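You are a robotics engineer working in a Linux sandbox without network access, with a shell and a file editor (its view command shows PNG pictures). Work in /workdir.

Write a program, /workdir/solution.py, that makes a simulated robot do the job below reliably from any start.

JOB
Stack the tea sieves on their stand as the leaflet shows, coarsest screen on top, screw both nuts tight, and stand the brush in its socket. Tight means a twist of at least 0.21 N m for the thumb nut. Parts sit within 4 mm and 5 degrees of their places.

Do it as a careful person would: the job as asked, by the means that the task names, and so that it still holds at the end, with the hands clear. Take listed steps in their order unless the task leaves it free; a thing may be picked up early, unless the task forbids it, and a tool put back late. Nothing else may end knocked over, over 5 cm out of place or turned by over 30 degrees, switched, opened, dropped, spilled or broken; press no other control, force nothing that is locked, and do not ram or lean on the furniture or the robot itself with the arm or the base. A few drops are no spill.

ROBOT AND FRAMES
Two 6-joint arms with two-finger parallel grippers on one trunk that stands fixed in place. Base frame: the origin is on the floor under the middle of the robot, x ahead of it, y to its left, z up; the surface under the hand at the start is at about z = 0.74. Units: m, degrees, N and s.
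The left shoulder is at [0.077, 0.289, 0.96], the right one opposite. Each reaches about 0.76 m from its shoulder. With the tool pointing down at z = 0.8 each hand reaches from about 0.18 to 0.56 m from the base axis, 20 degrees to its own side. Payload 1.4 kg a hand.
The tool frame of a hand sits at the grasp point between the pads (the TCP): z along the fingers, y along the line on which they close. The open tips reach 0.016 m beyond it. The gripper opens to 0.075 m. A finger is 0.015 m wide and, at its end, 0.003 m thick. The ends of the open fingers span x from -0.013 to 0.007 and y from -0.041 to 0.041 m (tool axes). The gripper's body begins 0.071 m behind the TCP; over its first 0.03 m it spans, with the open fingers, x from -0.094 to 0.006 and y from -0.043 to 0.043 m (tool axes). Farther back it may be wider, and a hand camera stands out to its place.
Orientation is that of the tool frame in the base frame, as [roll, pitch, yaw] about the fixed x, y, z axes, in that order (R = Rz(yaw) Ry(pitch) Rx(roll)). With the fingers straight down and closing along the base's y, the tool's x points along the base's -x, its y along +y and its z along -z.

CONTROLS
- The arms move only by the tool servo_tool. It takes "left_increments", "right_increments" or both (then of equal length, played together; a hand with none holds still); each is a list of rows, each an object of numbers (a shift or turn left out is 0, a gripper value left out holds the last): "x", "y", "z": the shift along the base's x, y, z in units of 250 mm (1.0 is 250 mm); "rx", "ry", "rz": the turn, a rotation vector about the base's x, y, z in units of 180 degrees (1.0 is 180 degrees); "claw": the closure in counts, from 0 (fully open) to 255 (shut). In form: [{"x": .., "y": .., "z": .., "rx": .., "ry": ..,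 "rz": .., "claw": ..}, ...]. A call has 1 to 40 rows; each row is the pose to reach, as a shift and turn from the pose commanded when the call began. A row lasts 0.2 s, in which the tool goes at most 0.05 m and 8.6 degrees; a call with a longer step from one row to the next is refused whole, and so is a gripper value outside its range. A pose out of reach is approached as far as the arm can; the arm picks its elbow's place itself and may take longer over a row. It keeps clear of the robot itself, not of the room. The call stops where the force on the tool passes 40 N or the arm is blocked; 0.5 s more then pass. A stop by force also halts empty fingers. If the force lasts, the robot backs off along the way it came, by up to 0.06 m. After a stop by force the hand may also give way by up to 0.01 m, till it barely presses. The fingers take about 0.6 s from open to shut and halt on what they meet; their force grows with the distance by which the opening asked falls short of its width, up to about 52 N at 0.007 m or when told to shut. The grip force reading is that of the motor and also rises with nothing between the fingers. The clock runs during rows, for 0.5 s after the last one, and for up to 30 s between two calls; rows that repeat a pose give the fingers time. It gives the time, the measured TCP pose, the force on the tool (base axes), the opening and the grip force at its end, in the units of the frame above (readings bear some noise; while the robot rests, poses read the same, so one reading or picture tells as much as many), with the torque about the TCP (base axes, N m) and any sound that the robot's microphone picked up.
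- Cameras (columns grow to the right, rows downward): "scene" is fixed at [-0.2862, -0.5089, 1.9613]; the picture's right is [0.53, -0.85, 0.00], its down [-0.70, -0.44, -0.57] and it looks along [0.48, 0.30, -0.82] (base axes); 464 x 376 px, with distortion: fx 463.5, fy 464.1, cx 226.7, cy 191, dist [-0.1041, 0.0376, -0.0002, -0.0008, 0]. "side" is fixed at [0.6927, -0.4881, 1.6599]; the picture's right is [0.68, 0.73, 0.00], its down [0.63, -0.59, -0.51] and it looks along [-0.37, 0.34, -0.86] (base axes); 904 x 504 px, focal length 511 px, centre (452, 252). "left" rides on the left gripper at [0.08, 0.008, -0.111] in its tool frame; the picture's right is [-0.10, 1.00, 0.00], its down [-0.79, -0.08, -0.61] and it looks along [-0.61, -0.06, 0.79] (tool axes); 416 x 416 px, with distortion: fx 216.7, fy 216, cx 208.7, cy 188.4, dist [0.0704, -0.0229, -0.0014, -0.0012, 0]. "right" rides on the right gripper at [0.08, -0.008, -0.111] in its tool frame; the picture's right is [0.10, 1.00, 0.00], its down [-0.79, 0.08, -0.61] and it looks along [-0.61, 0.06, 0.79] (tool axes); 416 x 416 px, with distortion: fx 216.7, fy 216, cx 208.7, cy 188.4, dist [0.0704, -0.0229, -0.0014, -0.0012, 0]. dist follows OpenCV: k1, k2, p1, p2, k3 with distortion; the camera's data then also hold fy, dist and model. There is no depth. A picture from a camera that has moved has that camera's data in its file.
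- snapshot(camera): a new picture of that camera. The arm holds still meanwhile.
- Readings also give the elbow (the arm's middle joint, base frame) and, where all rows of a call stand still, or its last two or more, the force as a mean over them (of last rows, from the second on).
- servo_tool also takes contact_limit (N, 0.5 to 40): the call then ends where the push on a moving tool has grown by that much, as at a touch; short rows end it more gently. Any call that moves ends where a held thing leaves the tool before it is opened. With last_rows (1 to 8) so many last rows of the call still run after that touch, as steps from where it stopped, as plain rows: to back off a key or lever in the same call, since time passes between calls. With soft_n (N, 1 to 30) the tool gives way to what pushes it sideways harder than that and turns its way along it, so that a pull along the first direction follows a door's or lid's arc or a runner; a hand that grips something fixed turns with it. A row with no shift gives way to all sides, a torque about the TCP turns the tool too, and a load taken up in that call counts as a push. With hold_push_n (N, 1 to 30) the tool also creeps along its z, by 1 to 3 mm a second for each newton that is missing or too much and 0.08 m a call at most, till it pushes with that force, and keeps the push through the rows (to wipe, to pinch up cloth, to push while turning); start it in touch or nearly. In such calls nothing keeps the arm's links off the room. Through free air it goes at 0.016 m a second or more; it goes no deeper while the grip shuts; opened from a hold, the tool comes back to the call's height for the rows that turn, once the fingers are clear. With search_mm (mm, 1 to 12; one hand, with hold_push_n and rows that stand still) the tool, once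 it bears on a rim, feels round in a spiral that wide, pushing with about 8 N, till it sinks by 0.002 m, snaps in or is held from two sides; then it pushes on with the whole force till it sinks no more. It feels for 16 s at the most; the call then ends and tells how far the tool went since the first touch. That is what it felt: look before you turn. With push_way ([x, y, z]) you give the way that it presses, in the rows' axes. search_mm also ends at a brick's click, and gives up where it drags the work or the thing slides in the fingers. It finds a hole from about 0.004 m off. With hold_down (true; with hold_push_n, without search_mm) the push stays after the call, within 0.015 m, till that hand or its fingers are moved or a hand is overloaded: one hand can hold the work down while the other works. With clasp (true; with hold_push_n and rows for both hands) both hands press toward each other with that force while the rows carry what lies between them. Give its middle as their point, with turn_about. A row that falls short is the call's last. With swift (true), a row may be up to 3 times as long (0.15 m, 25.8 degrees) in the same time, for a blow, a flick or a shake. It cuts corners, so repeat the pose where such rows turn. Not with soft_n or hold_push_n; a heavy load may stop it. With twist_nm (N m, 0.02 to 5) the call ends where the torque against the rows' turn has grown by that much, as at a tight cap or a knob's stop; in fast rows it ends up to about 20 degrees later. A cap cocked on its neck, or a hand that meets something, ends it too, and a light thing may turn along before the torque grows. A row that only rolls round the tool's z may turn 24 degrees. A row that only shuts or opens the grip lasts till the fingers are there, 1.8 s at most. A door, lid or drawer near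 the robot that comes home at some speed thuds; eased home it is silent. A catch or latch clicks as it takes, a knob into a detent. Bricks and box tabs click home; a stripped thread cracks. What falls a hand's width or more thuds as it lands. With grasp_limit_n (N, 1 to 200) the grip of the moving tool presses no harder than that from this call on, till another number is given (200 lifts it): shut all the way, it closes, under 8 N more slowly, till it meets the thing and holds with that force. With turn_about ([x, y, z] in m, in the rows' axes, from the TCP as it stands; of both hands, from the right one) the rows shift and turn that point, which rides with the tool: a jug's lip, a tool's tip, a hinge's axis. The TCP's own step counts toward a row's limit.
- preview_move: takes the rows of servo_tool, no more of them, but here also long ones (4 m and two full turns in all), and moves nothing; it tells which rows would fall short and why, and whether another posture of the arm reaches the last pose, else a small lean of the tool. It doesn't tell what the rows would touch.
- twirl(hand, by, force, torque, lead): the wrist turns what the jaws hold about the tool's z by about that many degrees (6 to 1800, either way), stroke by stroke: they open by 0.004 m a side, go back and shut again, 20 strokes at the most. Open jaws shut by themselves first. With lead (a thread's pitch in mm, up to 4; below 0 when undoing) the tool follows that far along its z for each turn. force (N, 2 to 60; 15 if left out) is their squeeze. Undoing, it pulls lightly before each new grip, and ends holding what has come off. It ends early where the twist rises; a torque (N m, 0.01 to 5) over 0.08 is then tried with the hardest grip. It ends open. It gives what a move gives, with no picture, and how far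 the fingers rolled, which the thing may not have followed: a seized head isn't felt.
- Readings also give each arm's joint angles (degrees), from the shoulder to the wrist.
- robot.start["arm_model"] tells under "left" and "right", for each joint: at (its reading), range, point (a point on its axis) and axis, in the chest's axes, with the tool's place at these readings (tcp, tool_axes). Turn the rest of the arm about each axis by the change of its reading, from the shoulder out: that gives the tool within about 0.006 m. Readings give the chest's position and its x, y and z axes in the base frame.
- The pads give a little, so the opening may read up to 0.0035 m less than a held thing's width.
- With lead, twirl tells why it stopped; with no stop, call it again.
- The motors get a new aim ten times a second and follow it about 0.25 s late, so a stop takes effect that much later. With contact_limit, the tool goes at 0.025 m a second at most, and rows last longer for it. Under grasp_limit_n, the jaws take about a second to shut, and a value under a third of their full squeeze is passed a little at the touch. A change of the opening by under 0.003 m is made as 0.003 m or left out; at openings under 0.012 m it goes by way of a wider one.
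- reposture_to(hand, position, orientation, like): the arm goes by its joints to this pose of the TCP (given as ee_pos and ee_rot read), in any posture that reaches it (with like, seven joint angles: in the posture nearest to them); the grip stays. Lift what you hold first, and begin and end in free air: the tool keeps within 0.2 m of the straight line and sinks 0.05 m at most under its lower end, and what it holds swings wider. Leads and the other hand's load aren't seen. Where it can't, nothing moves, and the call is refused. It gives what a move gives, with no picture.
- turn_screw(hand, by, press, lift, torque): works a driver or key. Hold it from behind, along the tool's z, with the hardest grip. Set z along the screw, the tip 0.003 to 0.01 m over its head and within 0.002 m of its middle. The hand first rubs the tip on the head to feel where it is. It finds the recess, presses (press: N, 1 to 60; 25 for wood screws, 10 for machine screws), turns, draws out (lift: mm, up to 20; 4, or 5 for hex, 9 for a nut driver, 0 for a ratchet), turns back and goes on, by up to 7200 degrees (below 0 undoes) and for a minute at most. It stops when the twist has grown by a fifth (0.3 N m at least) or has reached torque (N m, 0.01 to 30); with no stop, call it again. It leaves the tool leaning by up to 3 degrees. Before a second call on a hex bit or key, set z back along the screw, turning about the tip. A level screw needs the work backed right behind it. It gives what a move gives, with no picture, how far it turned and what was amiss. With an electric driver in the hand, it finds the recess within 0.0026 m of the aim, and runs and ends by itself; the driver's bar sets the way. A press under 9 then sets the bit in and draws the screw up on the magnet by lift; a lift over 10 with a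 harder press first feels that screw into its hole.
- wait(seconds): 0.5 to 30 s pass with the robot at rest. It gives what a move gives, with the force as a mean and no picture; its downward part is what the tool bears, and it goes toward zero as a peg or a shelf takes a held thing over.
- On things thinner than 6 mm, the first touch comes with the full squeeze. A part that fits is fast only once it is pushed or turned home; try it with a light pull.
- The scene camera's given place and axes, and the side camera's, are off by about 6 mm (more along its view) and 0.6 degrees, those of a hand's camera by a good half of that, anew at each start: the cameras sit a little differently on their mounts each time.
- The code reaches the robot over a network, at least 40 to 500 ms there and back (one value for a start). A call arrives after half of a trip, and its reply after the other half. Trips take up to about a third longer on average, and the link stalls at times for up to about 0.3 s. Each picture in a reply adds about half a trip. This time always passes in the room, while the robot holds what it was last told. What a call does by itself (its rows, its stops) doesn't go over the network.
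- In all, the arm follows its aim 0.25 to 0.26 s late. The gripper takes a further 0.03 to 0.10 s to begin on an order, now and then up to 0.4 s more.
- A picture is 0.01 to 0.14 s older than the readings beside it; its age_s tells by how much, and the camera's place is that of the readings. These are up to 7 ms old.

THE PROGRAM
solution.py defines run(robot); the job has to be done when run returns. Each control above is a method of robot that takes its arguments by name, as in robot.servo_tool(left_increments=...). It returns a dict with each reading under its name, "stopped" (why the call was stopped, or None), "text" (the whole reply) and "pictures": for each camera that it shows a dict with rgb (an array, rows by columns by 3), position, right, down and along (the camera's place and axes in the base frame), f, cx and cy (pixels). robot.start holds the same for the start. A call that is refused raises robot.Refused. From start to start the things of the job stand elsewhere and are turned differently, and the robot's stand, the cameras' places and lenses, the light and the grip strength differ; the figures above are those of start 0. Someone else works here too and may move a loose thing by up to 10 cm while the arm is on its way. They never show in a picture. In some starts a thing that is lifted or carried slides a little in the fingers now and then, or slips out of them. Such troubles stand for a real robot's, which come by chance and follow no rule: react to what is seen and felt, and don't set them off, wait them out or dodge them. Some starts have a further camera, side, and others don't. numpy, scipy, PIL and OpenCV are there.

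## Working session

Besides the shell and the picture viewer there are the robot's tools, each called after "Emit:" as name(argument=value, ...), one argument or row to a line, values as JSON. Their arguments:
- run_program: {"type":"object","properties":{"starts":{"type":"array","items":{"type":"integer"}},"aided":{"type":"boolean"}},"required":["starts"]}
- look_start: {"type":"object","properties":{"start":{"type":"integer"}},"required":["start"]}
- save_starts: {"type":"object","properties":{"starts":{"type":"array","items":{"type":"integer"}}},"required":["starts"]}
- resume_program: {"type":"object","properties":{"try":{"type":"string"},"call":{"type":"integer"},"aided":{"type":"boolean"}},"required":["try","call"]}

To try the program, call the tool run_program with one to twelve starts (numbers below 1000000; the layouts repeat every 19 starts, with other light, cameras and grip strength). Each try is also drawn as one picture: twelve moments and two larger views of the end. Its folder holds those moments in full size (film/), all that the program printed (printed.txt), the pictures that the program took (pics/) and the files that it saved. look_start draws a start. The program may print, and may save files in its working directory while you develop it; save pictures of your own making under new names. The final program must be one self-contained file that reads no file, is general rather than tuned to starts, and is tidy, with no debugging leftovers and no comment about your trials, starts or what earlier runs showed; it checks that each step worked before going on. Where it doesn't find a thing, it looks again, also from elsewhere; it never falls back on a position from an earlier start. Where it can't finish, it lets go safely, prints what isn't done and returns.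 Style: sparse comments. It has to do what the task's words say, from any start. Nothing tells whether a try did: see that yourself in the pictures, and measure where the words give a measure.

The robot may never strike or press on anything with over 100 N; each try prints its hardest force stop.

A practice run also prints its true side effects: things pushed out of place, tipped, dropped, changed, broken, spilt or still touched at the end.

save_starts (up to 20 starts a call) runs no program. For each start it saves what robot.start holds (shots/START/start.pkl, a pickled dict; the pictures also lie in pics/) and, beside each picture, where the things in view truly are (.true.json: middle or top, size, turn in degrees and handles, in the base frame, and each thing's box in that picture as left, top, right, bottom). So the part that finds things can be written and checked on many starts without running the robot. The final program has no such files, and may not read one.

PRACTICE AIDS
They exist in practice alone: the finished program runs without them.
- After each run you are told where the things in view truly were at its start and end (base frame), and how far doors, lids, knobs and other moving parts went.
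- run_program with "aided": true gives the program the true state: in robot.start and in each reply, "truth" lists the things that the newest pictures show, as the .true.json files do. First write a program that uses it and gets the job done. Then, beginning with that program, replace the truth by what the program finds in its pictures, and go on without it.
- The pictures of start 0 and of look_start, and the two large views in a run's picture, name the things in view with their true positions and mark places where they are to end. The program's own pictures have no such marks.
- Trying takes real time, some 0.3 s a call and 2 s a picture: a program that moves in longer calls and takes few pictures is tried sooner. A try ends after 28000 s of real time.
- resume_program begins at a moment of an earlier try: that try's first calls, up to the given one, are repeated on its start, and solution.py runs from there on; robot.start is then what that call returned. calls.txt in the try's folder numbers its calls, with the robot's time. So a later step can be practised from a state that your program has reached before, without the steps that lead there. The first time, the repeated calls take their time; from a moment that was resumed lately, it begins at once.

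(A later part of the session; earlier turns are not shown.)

Emit:
run_program(
  starts=[65,66,67,68,69,70,71,72,73,74],
  aided=true,
)

```text
start 65: the program ran to its end; ended at 365 s after 237 calls; force stops 0; side effects: none; picture: runs/023_start65/film.png
truly, at the start (base frame, m): sieve stand middle [0.562, 0.155, 0.825], turned -92.0 degrees; catch pan middle [0.551, 0.491, 0.759], turned 90.0 degrees; sieve ring middle [0.419, 0.491, 0.765], turned 90.0 degrees; fine screen middle [0.429, -0.215, 0.756], turned 91.0 degrees; sieve ring middle [0.419, 0.359, 0.765], turned 90.0 degrees; medium screen middle [0.551, -0.087, 0.756], turned 111.0 degrees; sieve ring middle [0.551, 0.359, 0.765], turned 90.0 degrees; coarse screen middle [0.426, -0.09, 0.756], turned 131.0 degrees; sieve lid middle [0.554, -0.211, 0.761], turned 91.0 degrees; clamp bar middle [0.403, 0.155, 0.761], turned -86.0 degrees; screen brush middle [0.354, 0.066, 0.794], turned 94.0 degrees; thumb nut middle [0.343, 0.225, 0.752], turned 94.0 degrees; thumb nut middle [0.348, 0.156, 0.752], turned 94.0 degrees; clamp tray middle [0.378, 0.153, 0.752], turned -86.0 degrees; screen tray middle [0.49, -0.151, 0.746], turned -89.0 degrees; ring tray middle [0.485, 0.425, 0.746], turned -90.0 degrees
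truly, at the end (base frame, m): sieve stand middle [0.562, 0.155, 0.825], turned -92.0 degrees; catch pan middle [0.561, 0.154, 0.765], turned -8.0 degrees; sieve ring middle [0.561, 0.155, 0.827], turned -5.0 degrees; fine screen middle [0.561, 0.154, 0.795], turned 131.0 degrees; sieve ring middle [0.56, 0.155, 0.793], turned 15.0 degrees; medium screen middle [0.562, 0.156, 0.829], turned 134.0 degrees; sieve ring middle [0.561, 0.155, 0.861], turned 55.0 degrees; coarse screen middle [0.562, 0.155, 0.863], turned 166.0 degrees; sieve lid middle [0.562, 0.155, 0.891], turned 143.0 degrees; clamp bar middle [0.472, 0.142, 0.745], turned -91.0 degrees; screen brush middle [0.354, 0.066, 0.794], turned 94.0 degrees; thumb nut middle [0.343, 0.225, 0.752], turned 94.0 degrees; thumb nut middle [0.348, 0.156, 0.752], turned 94.0 degrees; ring tray middle [0.485, 0.425, 0.746], turned -90.0 degrees; clamp tray middle [0.378, 0.153, 0.752], turned -86.0 degrees; screen tray middle [0.49, -0.151, 0.746], turned -89.0 degrees
62 Inject fine screen row 3
64 Trying again, as the fine screen slipped out of the fingers
70 Found fine screen [ 432. -197.  757.] tilt 0 0.98 T 428 -197 756 91.0 0
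229 Inject bar row 5
231 Trying again, as the bar slipped out of the fingers
236 Found bar [476. 144. 744.] tilt 0 0.98 T 472 142 745 -91.0 0
236 Trying again, as the bar is out of reach
236 Trying again, as the bar is out of reach
236 Trying again, as the bar is out of reach
236 Trying again, as the bar is out of reach
236 Trying again, as the bar is out of reach
236 Trying again, as the bar is out of reach
236 FAILED bar the bar is out of reach
calls 237 real 858

start 66: the program ran to its end; ended at 698 s after 420 calls; force stops 0; side effects: sieve brush on the floor; picture: runs/023_start66/film.png
truly, at the start (base frame, m): sieve stand middle [0.527, -0.062, 0.825], turned -91.0 degrees; catch pan middle [0.551, 0.291, 0.759], turned 90.0 degrees; sieve ring middle [0.419, 0.291, 0.765], turned 90.0 degrees; fine screen middle [0.421, -0.398, 0.756], turned 90.0 degrees; sieve ring middle [0.419, 0.159, 0.765], turned 90.0 degrees; medium screen middle [0.546, -0.271, 0.756], turned 110.0 degrees; sieve ring middle [0.551, 0.159, 0.765], turned 90.0 degrees; coarse screen middle [0.42, -0.272, 0.756], turned 130.0 degrees; sieve lid middle [0.546, -0.396, 0.761], turned 90.0 degrees; clamp bar middle [0.403, -0.063, 0.761], turned -85.0 degrees; screen brush middle [0.354, -0.152, 0.794], turned 95.0 degrees; thumb nut middle [0.342, 0.008, 0.752], turned 95.0 degrees; thumb nut middle [0.348, -0.062, 0.752], turned 95.0 degrees; clamp tray middle [0.378, -0.065, 0.752], turned -85.0 degrees; screen tray middle [0.483, -0.335, 0.746], turned -90.0 degrees; ring tray middle [0.485, 0.225, 0.746], turned -90.0 degrees
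truly, at the end (base frame, m): sieve stand middle [0.527, -0.062, 0.825], turned -91.0 degrees; catch pan middle [0.527, -0.062, 0.765], turned 24.0 degrees; sieve ring middle [0.526, -0.06, 0.827], turned 51.0 degrees; fine screen middle [0.528, -0.061, 0.795], turned 116.0 degrees; sieve ring middle [0.526, -0.061, 0.793], turned 33.0 degrees; medium screen middle [0.528, -0.06, 0.829], turned 121.0 degrees; sieve ring middle [0.526, -0.06, 0.861], turned 43.0 degrees; coarse screen middle [0.527, -0.06, 0.863], turned 154.0 degrees; sieve lid middle [0.525, -0.059, 0.891], turned 130.0 degrees; clamp bar middle [0.494, -0.053, 0.891], turned -115.0 degrees; screen brush middle [0.288, -0.452, 0.009], turned -142.0 degrees; thumb nut middle [0.525, -0.142, 0.911], turned 162.0 degrees; thumb nut middle [0.529, 0.018, 0.911], turned 85.0 degrees; screen tray middle [0.483, -0.335, 0.746], turned -90.0 degrees; ring tray middle [0.485, 0.225, 0.746], turned -90.0 degrees
24 Trying again, as the pan slipped out of the fingers
29 Found pan [548. 294. 759.] tilt 1 0.91 T 553 289 759 97.0 0
103 Inject ring row 6
105 Trying again, as the ring slipped out of the fingers
110 Found ring [418. 174. 765.] tilt 0 1.00 T 421 171 765 89.0 0
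262 Found nut [327.  -1. 756.] tilt 31 1.00 T 329 -4 755 112.0 29
265 Trying again, as the right hand was held up on its way
266 Trying again, as the right hand was held up on its way
267 Trying again, as the right hand was held up on its way
275 Trying again, as the fingers didn't get round the nut
284 Trying again, as the fingers didn't get round the nut
321 Inject nut row 1
323 Trying again, as the nut slipped out of the fingers
328 Found nut [358. -60. 751.] tilt 0 0.98 T 359 -62 752 92.0 0
362 Inject brush row 2
364 Trying again, as the brush slipped out of the fingers
419 FAILED brush the brush can't be found
420 END
calls 420 real 1981

start 67: the program ran to its end; ended at 965 s after 566 calls; force stops 0; side effects: none; picture: runs/023_start67/film.png
truly, at the start (base frame, m): sieve stand middle [0.49, 0.033, 0.825], turned -82.0 degrees; catch pan middle [0.501, 0.391, 0.759], turned 90.0 degrees; sieve ring middle [0.369, 0.391, 0.765], turned 90.0 degrees; fine screen middle [0.381, -0.311, 0.756], turned 94.0 degrees; sieve ring middle [0.369, 0.259, 0.765], turned 90.0 degrees; medium screen middle [0.498, -0.178, 0.756], turned 114.0 degrees; sieve ring middle [0.501, 0.259, 0.765], turned 90.0 degrees; coarse screen middle [0.373, -0.186, 0.756], turned 134.0 degrees; sieve lid middle [0.506, -0.302, 0.761], turned 94.0 degrees; clamp bar middle [0.36, 0.04, 0.761], turned -90.0 degrees; screen brush middle [0.304, -0.045, 0.794], turned 90.0 degrees; thumb nut middle [0.305, 0.115, 0.752], turned 90.0 degrees; thumb nut middle [0.305, 0.045, 0.752], turned 90.0 degrees; clamp tray middle [0.335, 0.04, 0.752], turned -90.0 degrees; screen tray middle [0.44, -0.244, 0.746], turned -86.0 degrees; ring tray middle [0.435, 0.325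, 0.746], turned -90.0 degrees
truly, at the end (base frame, m): sieve stand middle [0.49, 0.033, 0.825], turned -82.0 degrees; catch pan middle [0.491, 0.033, 0.765], turned 1.0 degrees; sieve ring middle [0.492, 0.032, 0.827], turned 1.0 degrees; fine screen middle [0.492, 0.032, 0.795], turned 118.0 degrees; sieve ring middle [0.492, 0.032, 0.861], turned 64.0 degrees; medium screen middle [0.492, 0.031, 0.829], turned 137.0 degrees; sieve ring middle [0.491, 0.033, 0.793], turned 38.0 degrees; coarse screen middle [0.494, 0.032, 0.863], turned 176.0 degrees; sieve lid middle [0.494, 0.032, 0.891], turned 134.0 degrees; clamp bar middle [0.49, 0.033, 0.891], turned -82.0 degrees; screen brush middle [0.455, -0.051, 0.801], turned -61.0 degrees; thumb nut middle [0.478, 0.112, 0.911], turned 104.0 degrees; thumb nut middle [0.501, -0.046, 0.911], turned -58.0 degrees; ring tray middle [0.435, 0.325, 0.746], turned -90.0 degrees; screen tray middle [0.468, -0.431, 0.746], turned -80.0 degrees; clamp tray middle [0.384, -0.191, 0.752], turned -86.0 degrees
38 Trying again, as the ring slipped out of the fingers
44 Found ring [502. 255. 765.] tilt 0 1.00 T 497 255 765 93.0 0
53 Inject ring row 1
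55 Trying again, as the ring slipped out of the fingers
60 Found ring [495. 255. 765.] tilt 0 0.99 T 491 255 765 95.0 0
166 Trying again, as the coarse screen is not where it was
258 Found nut [304.  21. 749.] tilt 2 0.91 T 299 19 752 -62.0 0
258 Cannot tip 178
258 Trying again, as the nut is out of reach
258 Trying again, as the nut is out of reach
267 Trying again, as the fingers didn't get round the nut
277 Trying again, as the fingers didn't get round the nut
289 Trying again, as the nut slipped out of the fingers
294 Found nut [308.  24. 750.] tilt 6 1.00 T 305 23 752 -57.0 0
330 Inject nut row 6
332 Trying again, as the nut slipped out of the fingers
341 Found nut [297. 116. 755.] tilt 152 0.98 T 293 115 758 -161.0 150
341 Trying again, as the nut is out of reach
368 Found nut [502. 263. 755.] tilt 93 0.92 T 498 260 759 124.0 90
399 Found nut [365. 260. 756.] tilt 90 0.83 T 363 258 758 -128.0 90
403 Trying again, as the nut is not where it was
440 Found nut [366. 256. 755.] tilt 93 0.91 T 363 258 758 -128.0 90
480 Inject brush row 3
482 Trying again, as the right hand was held up on its way
496 Trying again, as the brush is not where it was
510 Found brush [ 371. -437.  746.] tilt 91 0.99 T 369 -439 752 40.0 88
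510 Trying again, as the brush is out of reach
535 Found brush [ 387. -262.  755.] tilt 92 0.96 T 386 -261 752 -97.0 88
563 END
calls 566 real 2454

start 68: the program ran to its end; ended at 744 s after 445 calls; force stops 0; side effects: none; picture: runs/023_start68/film.png
truly, at the start (base frame, m): sieve stand middle [0.547, 0.115, 0.825], turned -92.0 degrees; catch pan middle [0.551, 0.441, 0.759], turned 90.0 degrees; sieve ring middle [0.419, 0.441, 0.765], turned 90.0 degrees; fine screen middle [0.42, -0.254, 0.756], turned 92.0 degrees; sieve ring middle [0.419, 0.309, 0.765], turned 90.0 degrees; medium screen middle [0.541, -0.124, 0.756], turned 112.0 degrees; sieve ring middle [0.551, 0.309, 0.765], turned 90.0 degrees; coarse screen middle [0.415, -0.129, 0.756], turned 132.0 degrees; sieve lid middle [0.544, -0.249, 0.761], turned 92.0 degrees; clamp bar middle [0.41, 0.09, 0.761], turned -90.0 degrees; screen brush middle [0.354, 0.005, 0.794], turned 90.0 degrees; thumb nut middle [0.355, 0.165, 0.752], turned 90.0 degrees; thumb nut middle [0.355, 0.095, 0.752], turned 90.0 degrees; clamp tray middle [0.385, 0.09, 0.752], turned -90.0 degrees; screen tray middle [0.48, -0.189, 0.746], turned -88.0 degrees; ring tray middle [0.485, 0.375, 0.746], turned -90.0 degrees
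truly, at the end (base frame, m): sieve stand middle [0.547, 0.115, 0.825], turned -92.0 degrees; catch pan middle [0.547, 0.116, 0.765], turned 21.0 degrees; sieve ring middle [0.547, 0.118, 0.827], turned -1.0 degrees; fine screen middle [0.547, 0.118, 0.795], turned 97.0 degrees; sieve ring middle [0.548, 0.117, 0.793], turned 21.0 degrees; medium screen middle [0.548, 0.117, 0.829], turned 132.0 degrees; sieve ring middle [0.547, 0.118, 0.861], turned 115.0 degrees; coarse screen middle [0.549, 0.119, 0.863], turned 152.0 degrees; sieve lid middle [0.547, 0.119, 0.891], turned 124.0 degrees; clamp bar middle [0.547, 0.114, 0.891], turned -92.0 degrees; screen brush middle [0.497, 0.038, 0.801], turned 111.0 degrees; thumb nut middle [0.55, 0.195, 0.911], turned 149.0 degrees; thumb nut middle [0.544, 0.035, 0.911], turned -105.0 degrees; ring tray middle [0.485, 0.375, 0.746], turned -90.0 degrees; screen tray middle [0.48, -0.189, 0.746], turned -88.0 degrees; clamp tray middle [0.387, 0.077, 0.752], turned -87.0 degrees
65 Inject fine screen row 5
67 Trying again, as the fine screen slipped out of the fingers
72 Found fine screen [ 450. -159.  769.] tilt 17 0.95 T 442 -160 769 104.0 18
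210 Inject bar row 2
212 Trying again, as the bar slipped out of the fingers
217 Found bar [434.  75. 760.] tilt 2 0.99 T 422 75 761 -90.0 0
271 Found nut [358.  71. 752.] tilt 2 0.83 T 346 70 752 -168.0 0
271 Cannot tip 178
334 Inject nut row 4
336 Trying again, as the nut slipped out of the fingers
341 Found nut [428. 168. 752.] tilt 1 1.00 T 417 166 752 90.0 0
341 Trying again, as the nut is out of reach
349 Trying again, as the fingers didn't get round the nut
386 Inject brush row 3
388 Trying again, as the brush slipped out of the fingers
394 Found brush [466.  27. 771.] tilt 75 0.93 T 456 25 769 105.0 68
417 Found brush [ 431. -254.  753.] tilt 92 0.98 T 420 -258 753 125.0 88
442 END
calls 445 real 2009

start 69: the program ran to its end; ended at 663 s after 432 calls; force stops 0; side effects: none; picture: runs/023_start69/film.png
truly, at the start (base frame, m): sieve stand middle [0.458, 0.045, 0.825], turned -92.0 degrees; catch pan middle [0.456, 0.385, 0.759], turned 88.0 degrees; sieve ring middle [0.324, 0.391, 0.765], turned 88.0 degrees; fine screen middle [0.318, -0.322, 0.756], turned 90.0 degrees; sieve ring middle [0.319, 0.259, 0.765], turned 88.0 degrees; medium screen middle [0.443, -0.197, 0.756], turned 110.0 degrees; sieve ring middle [0.451, 0.253, 0.765], turned 88.0 degrees; coarse screen middle [0.318, -0.196, 0.756], turned 130.0 degrees; sieve lid middle [0.442, -0.322, 0.761], turned 90.0 degrees; clamp bar middle [0.31, 0.04, 0.761], turned -90.0 degrees; screen brush middle [0.254, -0.045, 0.794], turned 90.0 degrees; thumb nut middle [0.255, 0.115, 0.752], turned 90.0 degrees; thumb nut middle [0.255, 0.045, 0.752], turned 90.0 degrees; clamp tray middle [0.285, 0.04, 0.752], turned -90.0 degrees; screen tray middle [0.381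, -0.259, 0.746], turned -90.0 degrees; ring tray middle [0.388, 0.322, 0.746], turned -92.0 degrees
truly, at the end (base frame, m): sieve stand middle [0.458, 0.045, 0.825], turned -92.0 degrees; catch pan middle [0.459, 0.046, 0.765], turned -12.0 degrees; sieve ring middle [0.46, 0.047, 0.861], turned 12.0 degrees; fine screen middle [0.46, 0.045, 0.795], turned 30.0 degrees; sieve ring middle [0.46, 0.047, 0.827], turned 43.0 degrees; medium screen middle [0.461, 0.047, 0.829], turned 110.0 degrees; sieve ring middle [0.46, 0.046, 0.793], turned 9.0 degrees; coarse screen middle [0.46, 0.048, 0.863], turned 146.0 degrees; sieve lid middle [0.461, 0.048, 0.891], turned 135.0 degrees; clamp bar middle [0.458, 0.044, 0.891], turned -92.0 degrees; screen brush middle [0.408, -0.031, 0.801], turned 114.0 degrees; thumb nut middle [0.461, 0.125, 0.911], turned 170.0 degrees; thumb nut middle [0.455, -0.035, 0.911], turned -179.0 degrees; ring tray middle [0.388, 0.322, 0.746], turned -92.0 degrees; screen tray middle [0.381, -0.259, 0.746], turned -90.0 degrees; green t-shirt middle [0.567, 0.602, 0.777], its own corners (two of the hem, then the upper outer ends) [[0.557, 0.519, 0.742], [0.539, 0.609, 0.742], [0.668, 0.619, 0.741], [0.492, 0.545, 0.741]], the middle of its top edge [0.636, 0.69, 0.747], 17% lying open
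72 Inject fine screen row 3
74 Trying again, as the fine screen slipped out of the fingers
79 Found fine screen [ 324. -256.  760.] tilt 4 0.97 T 327 -260 759 90.0 4
251 Trying again, as the left hand was held up on its way
287 Found nut [ 313. -212.  747.] tilt 2 1.00 T 314 -217 752 156.0 0
323 Inject nut row 5
325 Trying again, as the nut slipped out of the fingers
330 Found nut [280. 119. 752.] tilt 1 0.90 T 286 118 752 103.0 0
369 Inject brush row 3
371 Trying again, as the brush slipped out of the fingers
377 Found brush [327. -35. 753.] tilt 82 0.95 T 332 -43 759 70.0 81
401 Found brush [ 312. -194.  754.] tilt 92 0.97 T 315 -198 753 90.0 88
429 END
calls 432 real 1764

start 70: the program ran to its end; ended at 845 s after 431 calls; force stops 0; side effects: none; picture: runs/023_start70/film.png
truly, at the start (base frame, m): sieve stand middle [0.438, 0.019, 0.825], turned -85.0 degrees; catch pan middle [0.457, 0.377, 0.759], turned 88.0 degrees; sieve ring middle [0.325, 0.381, 0.765], turned 88.0 degrees; fine screen middle [0.328, -0.301, 0.756], turned 89.0 degrees; sieve ring middle [0.321, 0.249, 0.765], turned 88.0 degrees; medium screen middle [0.456, -0.178, 0.756], turned 109.0 degrees; sieve ring middle [0.453, 0.245, 0.765], turned 88.0 degrees; coarse screen middle [0.33, -0.176, 0.756], turned 129.0 degrees; sieve lid middle [0.452, -0.303, 0.761], turned 89.0 degrees; clamp bar middle [0.31, 0.04, 0.761], turned -90.0 degrees; screen brush middle [0.254, -0.045, 0.794], turned 90.0 degrees; thumb nut middle [0.255, 0.115, 0.752], turned 90.0 degrees; thumb nut middle [0.255, 0.045, 0.752], turned 90.0 degrees; ring tray middle [0.389, 0.313, 0.746], turned -92.0 degrees; clamp tray middle [0.285, 0.04, 0.752], turned -90.0 degrees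; screen tray middle [0.392, -0.239, 0.746], turned -91.0 degrees
truly, at the end (base frame, m): sieve stand middle [0.438, 0.019, 0.825], turned -85.0 degrees; catch pan middle [0.437, 0.018, 0.765], turned 0.0 degrees; sieve ring middle [0.437, 0.017, 0.861], turned 19.0 degrees; fine screen middle [0.439, 0.019, 0.795], turned 79.0 degrees; sieve ring middle [0.436, 0.018, 0.827], turned -8.0 degrees; medium screen middle [0.438, 0.018, 0.829], turned 116.0 degrees; sieve ring middle [0.437, 0.018, 0.793], turned 18.0 degrees; coarse screen middle [0.438, 0.017, 0.863], turned 147.0 degrees; sieve lid middle [0.438, 0.018, 0.891], turned 131.0 degrees; clamp bar middle [0.437, 0.019, 0.891], turned -85.0 degrees; screen brush middle [0.254, -0.045, 0.794], turned 90.0 degrees; thumb nut middle [0.253, 0.115, 0.759], turned -54.0 degrees; thumb nut middle [0.294, 0.054, 0.752], turned 107.0 degrees; ring tray middle [0.389, 0.313, 0.746], turned -92.0 degrees; screen tray middle [0.392, -0.239, 0.746], turned -91.0 degrees; green t-shirt middle [0.567, 0.602, 0.777], its own corners (two of the hem, then the upper outer ends) [[0.557, 0.519, 0.742], [0.539, 0.609, 0.742], [0.668, 0.619, 0.741], [0.492, 0.545, 0.741]], the middle of its top edge [0.636, 0.69, 0.747], 17% lying open
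67 Inject fine screen row 3
69 Trying again, as the fine screen slipped out of the fingers
74 Found fine screen [ 334. -237.  761.] tilt 4 0.97 T 330 -235 759 107.0 4
308 FAILED nut the nut can't be found
318 Inject nut row 3
320 Trying again, as the nut slipped out of the fingers
374 FAILED nut the nut can't be found
379 Trying again, as the brush is not where it was
430 FAILED brush the brush can't be found
431 END
calls 431 real 1869

start 71: the program ran to its end; ended at 713 s after 407 calls; force stops 0; side effects: none; picture: runs/023_start71/film.png
truly, at the start (base frame, m): sieve stand middle [0.442, 0.023, 0.825], turned -93.0 degrees; catch pan middle [0.451, 0.391, 0.759], turned 90.0 degrees; sieve ring middle [0.319, 0.391, 0.765], turned 90.0 degrees; fine screen middle [0.321, -0.33, 0.756], turned 92.0 degrees; sieve ring middle [0.319, 0.259, 0.765], turned 90.0 degrees; medium screen middle [0.443, -0.202, 0.756], turned 112.0 degrees; sieve ring middle [0.451, 0.259, 0.765], turned 90.0 degrees; coarse screen middle [0.318, -0.205, 0.756], turned 132.0 degrees; sieve lid middle [0.446, -0.326, 0.761], turned 92.0 degrees; clamp bar middle [0.306, 0.036, 0.761], turned -91.0 degrees; screen brush middle [0.248, -0.048, 0.794], turned 89.0 degrees; thumb nut middle [0.252, 0.112, 0.752], turned 89.0 degrees; thumb nut middle [0.251, 0.042, 0.752], turned 89.0 degrees; clamp tray middle [0.281, 0.036, 0.752], turned -91.0 degrees; screen tray middle [0.382, -0.266, 0.746], turned -88.0 degrees; ring tray middle [0.385, 0.325, 0.746], turned -90.0 degrees
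truly, at the end (base frame, m): sieve stand middle [0.374, 0.092, 0.834], turned -66.0 degrees; catch pan middle [0.346, 0.081, 0.782], turned 22.0 degrees; sieve ring middle [0.547, 0.122, 0.79], turned 94.0 degrees; fine screen middle [0.498, 0.118, 0.784], turned 90.0 degrees; sieve ring middle [0.512, 0.121, 0.791], turned 91.0 degrees; medium screen middle [0.522, 0.123, 0.791], turned 94.0 degrees; sieve ring middle [0.465, 0.124, 0.79], turned -90.0 degrees; coarse screen middle [0.743, 0.114, 0.753], turned -5.0 degrees; sieve lid middle [0.66, 0.103, 0.758], turned 32.0 degrees; clamp bar middle [0.363, 0.078, 0.885], turned -53.0 degrees; screen brush middle [0.309, -0.014, 0.749], turned 5.0 degrees; thumb nut middle [0.301, 0.27, 0.752], turned 72.0 degrees; thumb nut middle [0.445, -0.329, 0.759], turned -13.0 degrees; ring tray middle [0.419, 0.421, 0.746], turned -107.0 degrees; screen tray middle [0.389, -0.315, 0.746], turned -94.0 degrees; clamp tray middle [0.306, 0.191, 0.752], turned -109.0 degrees
108 Inject medium screen row 3
110 Trying again, as the medium screen slipped out of the fingers
115 Found medium screen [ 419. -157.  763.] tilt 7 0.99 T 410 -160 762 111.0 8
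211 Trying again, as the bar slipped out of the fingers
216 Found bar [314.  39. 760.] tilt 1 1.00 T 307 34 761 -91.0 0
252 Trying again, as no way to carry the nut
271 Trying again, as the left hand was held up on its way
296 Trying again, as the right hand was held up on its way
353 Trying again, as the left hand was held up on its way
354 Trying again, as the left hand was held up on its way
355 Trying again, as the left hand was held up on its way
356 Trying again, as the left hand was held up on its way
357 Trying again, as the left hand was held up on its way
358 Trying again, as the left hand was held up on its way
359 Trying again, as the left hand was held up on its way
360 FAILED nut the left hand was held up on its way
365 Trying again, as the nut is not where it was
369 Trying again, as the left hand was held up on its way
370 Trying again, as the left hand was held up on its way
371 Trying again, as the left hand was held up on its way
372 Trying again, as the left hand was held up on its way
373 Trying again, as the left hand was held up on its way
374 Trying again, as the left hand was held up on its way
375 FAILED nut the left hand was held up on its way
380 Trying again, as the brush is not where it was
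391 Inject brush row 4
393 Trying again, as the brush slipped out of the fingers
400 Trying again, as the right hand was held up on its way
406 Found brush [319.  -8. 747.] tilt 97 0.86 T 309 -14 749 5.0 88
406 Trying again, as the brush is out of reach
406 Trying again, as the brush is out of reach
406 Trying again, as the brush is out of reach
406 Trying again, as the brush is out of reach
406 FAILED brush the brush is out of reach
407 END
calls 407 real 3031

start 72: the program ran to its end; ended at 734 s after 394 calls; force stops 0; side effects: none; picture: runs/023_start72/film.png
truly, at the start (base frame, m): sieve stand middle [0.533, -0.012, 0.825], turned -88.0 degrees; catch pan middle [0.556, 0.351, 0.759], turned 94.0 degrees; sieve ring middle [0.424, 0.341, 0.765], turned 94.0 degrees; fine screen middle [0.429, -0.383, 0.756], turned 99.0 degrees; sieve ring middle [0.434, 0.209, 0.765], turned 94.0 degrees; medium screen middle [0.535, -0.24, 0.756], turned 119.0 degrees; sieve ring middle [0.566, 0.219, 0.765], turned 94.0 degrees; coarse screen middle [0.411, -0.259, 0.756], turned 139.0 degrees; sieve lid middle [0.552, -0.364, 0.761], turned 99.0 degrees; clamp bar middle [0.41, -0.01, 0.761], turned -90.0 degrees; screen brush middle [0.354, -0.095, 0.794], turned 90.0 degrees; thumb nut middle [0.355, 0.065, 0.752], turned 90.0 degrees; thumb nut middle [0.355, -0.005, 0.752], turned 90.0 degrees; screen tray middle [0.482, -0.312, 0.746], turned -81.0 degrees; clamp tray middle [0.385, -0.01, 0.752], turned -90.0 degrees; ring tray middle [0.495, 0.28, 0.746], turned -86.0 degrees
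truly, at the end (base frame, m): sieve stand middle [0.532, -0.012, 0.825], turned -88.0 degrees; catch pan middle [0.533, -0.012, 0.765], turned 20.0 degrees; sieve ring middle [0.533, -0.012, 0.861], turned 20.0 degrees; fine screen middle [0.533, -0.012, 0.795], turned 120.0 degrees; sieve ring middle [0.533, -0.012, 0.827], turned 39.0 degrees; medium screen middle [0.533, -0.011, 0.829], turned 141.0 degrees; sieve ring middle [0.533, -0.011, 0.793], turned 29.0 degrees; coarse screen middle [0.532, -0.011, 0.863], turned 158.0 degrees; sieve lid middle [0.533, -0.012, 0.891], turned 141.0 degrees; clamp bar middle [0.532, -0.013, 0.891], turned -89.0 degrees; screen brush middle [0.413, -0.272, 0.753], turned 82.0 degrees; thumb nut middle [0.53, 0.068, 0.911], turned 115.0 degrees; thumb nut middle [0.535, -0.092, 0.911], turned 82.0 degrees; screen tray middle [0.482, -0.312, 0.746], turned -81.0 degrees; ring tray middle [0.495, 0.28, 0.746], turned -86.0 degrees
70 Inject fine screen row 2
72 Trying again, as the fine screen slipped out of the fingers
77 Found fine screen [ 424. -346.  759.] tilt 3 0.99 T 431 -345 759 99.0 3
257 Found nut [347.  -9. 758.] tilt 90 0.94 T 356 -6 759 162.0 90
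257 Cannot tip 178
305 Inject nut row 2
307 Trying again, as the nut slipped out of the fingers
312 Found nut [395.  60. 752.] tilt 1 1.00 T 403 63 752 92.0 0
346 Inject brush row 2
348 Trying again, as the brush slipped out of the fingers
365 Found brush [452. -96. 755.] tilt 87 0.84 T 456 -102 760 -38.0 90
376 Trying again, as no way to carry the brush
393 Found brush [ 404. -271.  744.] tilt 92 0.98 T 413 -272 753 82.0 88
393 Trying again, as the brush is out of reach
393 Trying again, as the brush is out of reach
393 Trying again, as the brush is out of reach
393 Trying again, as the brush is out of reach
393 Trying again, as the brush is out of reach
393 FAILED brush the brush is out of reach
394 END
calls 394 real 1835

start 73: the program ran to its end; ended at 673 s after 390 calls; force stops 0; side effects: none; picture: runs/023_start73/film.png
truly, at the start (base frame, m): sieve stand middle [0.453, 0.101, 0.825], turned 3.0 degrees; catch pan middle [0.407, 0.395, 0.759], turned 88.0 degrees; sieve ring middle [0.275, 0.4, 0.765], turned 88.0 degrees; fine screen middle [0.282, -0.304, 0.756], turned 92.0 degrees; sieve ring middle [0.27, 0.269, 0.765], turned 88.0 degrees; medium screen middle [0.403, -0.174, 0.756], turned 112.0 degrees; sieve ring middle [0.402, 0.263, 0.765], turned 88.0 degrees; coarse screen middle [0.277, -0.179, 0.756], turned 132.0 degrees; sieve lid middle [0.407, -0.298, 0.761], turned 92.0 degrees; clamp bar middle [0.252, 0.033, 0.761], turned -88.0 degrees; screen brush middle [0.198, -0.053, 0.794], turned 92.0 degrees; thumb nut middle [0.195, 0.107, 0.752], turned 92.0 degrees; thumb nut middle [0.197, 0.037, 0.752], turned 92.0 degrees; screen tray middle [0.342, -0.239, 0.746], turned -88.0 degrees; clamp tray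 middle [0.227, 0.033, 0.752], turned -88.0 degrees; ring tray middle [0.339, 0.332, 0.746], turned -92.0 degrees
truly, at the end (base frame, m): sieve stand middle [0.453, 0.101, 0.825], turned 4.0 degrees; catch pan middle [0.454, 0.1, 0.765], turned 77.0 degrees; sieve ring middle [0.455, 0.098, 0.861], turned -11.0 degrees; fine screen middle [0.453, 0.1, 0.795], turned 53.0 degrees; sieve ring middle [0.455, 0.098, 0.827], turned 152.0 degrees; medium screen middle [0.455, 0.098, 0.829], turned 168.0 degrees; sieve ring middle [0.454, 0.099, 0.793], turned 106.0 degrees; coarse screen middle [0.455, 0.097, 0.863], turned 171.0 degrees; sieve lid middle [0.456, 0.097, 0.891], turned 141.0 degrees; clamp bar middle [0.454, 0.1, 0.891], turned 4.0 degrees; screen brush middle [0.196, 0.001, 0.795], turned 81.0 degrees; thumb nut middle [0.373, 0.095, 0.911], turned 26.0 degrees; thumb nut middle [0.24, 0.114, 0.752], turned 134.0 degrees; ring tray middle [0.34, 0.335, 0.746], turned -92.0 degrees; screen tray middle [0.342, -0.239, 0.746], turned -88.0 degrees; green t-shirt middle [0.517, 0.603, 0.777], its own corners (two of the hem, then the upper outer ends) [[0.507, 0.519, 0.742], [0.489, 0.61, 0.742], [0.618, 0.619, 0.741], [0.442, 0.545, 0.741]], the middle of its top edge [0.586, 0.691, 0.747], 17% lying open
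94 Inject ring row 2
96 Trying again, as the ring slipped out of the fingers
101 Found ring [306. 241. 769.] tilt 7 0.94 T 302 242 770 103.0 6
238 Trying again, as the left hand was held up on its way
257 Trying again, as no way to carry the nut
272 Trying again, as the nut is not where it was
331 FAILED nut the nut can't be found
341 Inject nut row 6
343 Trying again, as the nut slipped out of the fingers
360 Found nut [203. 164. 751.] tilt 1 0.83 T 203 163 752 89.0 0
389 Trying again, as the brush is not where it was
389 Trying again, as the brush is out of reach
389 Trying again, as the brush is out of reach
389 Trying again, as the brush is out of reach
389 Trying again, as the brush is out of reach
389 Trying again, as the brush is out of reach
389 Trying again, as the brush is out of reach
389 FAILED brush the brush is out of reach
390 END
calls 390 real 1583

start 74: the program ran to its end; ended at 897 s after 473 calls; force stops 0; side effects: none; picture: runs/023_start74/film.png
truly, at the start (base frame, m): sieve stand middle [0.503, -0.043, 0.825], turned -89.0 degrees; catch pan middle [0.516, 0.292, 0.759], turned 86.0 degrees; sieve ring middle [0.384, 0.3, 0.765], turned 86.0 degrees; fine screen middle [0.376, -0.415, 0.756], turned 87.0 degrees; sieve ring middle [0.376, 0.168, 0.765], turned 86.0 degrees; medium screen middle [0.507, -0.296, 0.756], turned 107.0 degrees; sieve ring middle [0.508, 0.16, 0.765], turned 86.0 degrees; coarse screen middle [0.382, -0.29, 0.756], turned 127.0 degrees; sieve lid middle [0.501, -0.42, 0.761], turned 87.0 degrees; clamp bar middle [0.36, -0.06, 0.761], turned -90.0 degrees; screen brush middle [0.304, -0.145, 0.794], turned 90.0 degrees; thumb nut middle [0.305, 0.015, 0.752], turned 90.0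 degrees; thumb nut middle [0.305, -0.055, 0.752], turned 90.0 degrees; screen tray middle [0.441, -0.356, 0.746], turned -93.0 degrees; clamp tray middle [0.335, -0.06, 0.752], turned -90.0 degrees; ring tray middle [0.446, 0.23, 0.746], turned -94.0 degrees
truly, at the end (base frame, m): sieve stand middle [0.509, -0.044, 0.825], turned -92.0 degrees; catch pan middle [0.51, -0.044, 0.765], turned -12.0 degrees; sieve ring middle [0.511, -0.046, 0.861], turned 63.0 degrees; fine screen middle [0.512, -0.046, 0.795], turned 121.0 degrees; sieve ring middle [0.51, -0.046, 0.827], turned 93.0 degrees; medium screen middle [0.512, -0.046, 0.829], turned 127.0 degrees; sieve ring middle [0.51, -0.045, 0.793], turned 55.0 degrees; coarse screen middle [0.512, -0.046, 0.863], turned 156.0 degrees; sieve lid middle [0.511, -0.047, 0.891], turned 137.0 degrees; clamp bar middle [0.51, -0.045, 0.891], turned -92.0 degrees; screen brush middle [0.459, -0.12, 0.801], turned 97.0 degrees; thumb nut middle [0.513, 0.036, 0.911], turned 99.0 degrees; thumb nut middle [0.321, -0.095, 0.759], turned -55.0 degrees; screen tray middle [0.441, -0.356, 0.746], turned -93.0 degrees; ring tray middle [0.446, 0.23, 0.746], turned -94.0 degrees; green t-shirt middle [0.617, 0.502, 0.777], its own corners (two of the hem, then the upper outer ends) [[0.607, 0.419, 0.742], [0.589, 0.509, 0.742], [0.718, 0.519, 0.741], [0.542, 0.445, 0.741]], the middle of its top edge [0.686, 0.59, 0.747], 17% lying open
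136 Inject ring row 3
138 Trying again, as the ring slipped out of the fingers
143 Found ring [394. 235. 765.] tilt 1 0.99 T 388 239 765 89.0 0
237 Trying again, as the fingers didn't get round the nut
245 Trying again, as the fingers didn't get round the nut
254 Trying again, as no way to carry the nut
273 Trying again, as the left hand was held up on its way
291 Trying again, as the fingers didn't get round the nut
301 Trying again, as the left hand was held up on its way
320 Trying again, as the left hand was held up on its way
374 Found nut [328. -99. 752.] tilt 91 0.86 T 322 -96 759 -55.0 90
374 Cannot tip 178
374 Trying again, as the nut is out of reach
374 Trying again, as the nut is out of reach
374 Trying again, as the nut is out of reach
374 Trying again, as the nut is out of reach
374 Trying again, as the nut is out of reach
374 Trying again, as the nut is out of reach
374 Trying again, as the nut is out of reach
374 FAILED nut the nut is out of reach
385 Inject nut row 2
387 Trying again, as the nut slipped out of the fingers
392 Found nut [339.  14. 751.] tilt 1 0.92 T 333 18 752 90.0 0
432 Inject brush row 6
434 Trying again, as the brush slipped out of the fingers
447 Found brush [ 413. -107.  750.] tilt 82 0.92 T 408 -104 755 -149.0 81
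470 END
calls 473 real 2515
```

```bash
cd /workdir
grep -n "" runs/023_start71/trace.txt | sed -n '/mark 2[2-9]/,$p' | head -80
```

```text
96:mark 241
97:@241 nut left [259.  46. 744.] tilt 47 lean 0 az -133
98:   @252 held 0.0285 0.81 tilt 9.5 ('T', 250, 43, 784, 89.0, 1)
99:Trying again, as no way to carry the nut
100:   @254 over [-1.   0.3 19.1] tilt 0.6 az -139 roll 0
101:   @261 put down [259.  46. 744.] 0
102:@261 nut left [258.  49. 744.] tilt 47 lean 1 az -132
103:   @270 held 0.029 0.78! tilt 0.3 ('T', 253, 43, 785, 87.0, 0)
104:Trying again, as the left hand was held up on its way
105:   @273 over [-2.6  1.  19.5] tilt 0.8 az -80 roll 0
106:   @280 put down [ 326. -202.  744.] 0
107:@280 nut right [ 325. -200.  744.] tilt 47 lean 1 az -38
108:   @295 held 0.0292 0.59! tilt 0.3 ('T', 313, -209, 785, 140.0, 2)
109:Trying again, as the right hand was held up on its way
110:   @298 over [ 0.   0.2 20.9] tilt 0.3 az 29 roll 0
111:   @305 put down [ 454. -323.  744.] 0
112:@305 nut right [ 457. -323.  744.] tilt 47 lean 2 az -26
113:   @313 held 0.029 0.66 tilt 1.3 ('T', 446, -330, 785, -154.0, 0)
114:   @314 over [-20.1   0.3   0.1] tilt 0.8 az 65 roll 0
115:   @321 put down [ 452. -330.  789.] 92
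116:mark 321
117:@321 find nut
118:      recognised nut [ 457. -325.  756.] tilt 91 1.00
119:      recognised nut [285. 221. 750.] tilt 0 0.97
120:Trying again, as the left hand was held up on its way
121:@353 find nut
122:Trying again, as the left hand was held up on its way
123:@354 find nut
124:Trying again, as the left hand was held up on its way
125:@355 find nut
126:Trying again, as the left hand was held up on its way
127:@356 find nut
128:Trying again, as the left hand was held up on its way
129:@357 find nut
130:Trying again, as the left hand was held up on its way
131:@358 find nut
132:Trying again, as the left hand was held up on its way
133:@359 find nut
134:FAILED nut the left hand was held up on its way
135:mark 361
136:@361 nut left [258. 118. 744.] tilt 22 lean 0 az -139
137:Trying again, as the nut is not where it was
138:@365 find nut
139:Trying again, as the left hand was held up on its way
140:@369 find nut
141:Trying again, as the left hand was held up on its way
142:@370 find nut
143:Trying again, as the left hand was held up on its way
144:@371 find nut
145:Trying again, as the left hand was held up on its way
146:@372 find nut
147:Trying again, as the left hand was held up on its way
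148:@373 find nut
149:Trying again, as the left hand was held up on its way
150:@374 find nut
151:FAILED nut the left hand was held up on its way
152:mark 376
153:@376 brush right [255. -43. 745.] tilt 54 lean 0 az 107
154:      recognised brush [251. 137. 794.] tilt 1 0.81
155:Trying again, as the brush is not where it was
156:@380 brush right [250. 137. 744.] tilt 54 lean 1 az 78
157:   @391 held 0.0136 0.94 tilt 1.2 ('T', 247, 118, 824, 67.0, 1)
158:Inject brush row 4
159:Trying again, as the brush slipped out of the fingers
160:@394 find brush
161:      recognised brush [316. -11. 750.] tilt 89 0.99
162:Trying again, as the right hand was held up on its way
163:@400 find brush
164:      recognised nut [305. 282. 750.] tilt 7 0.97
165:      recognised brush [312.  -7. 755.] tilt 97 0.99
166:      recognised brush [319.  -8. 747.] tilt 97 0.86
167:Found brush [319.  -8. 747.] tilt 97 0.86 T 309 -14 749 5.0 88
168:Trying again, as the brush is out of reach
169:Trying again, as the brush is out of reach
170:Trying again, as the brush is out of reach
171:Trying again, as the brush is out of reach
172:FAILED brush the brush is out of reach
173:END
```

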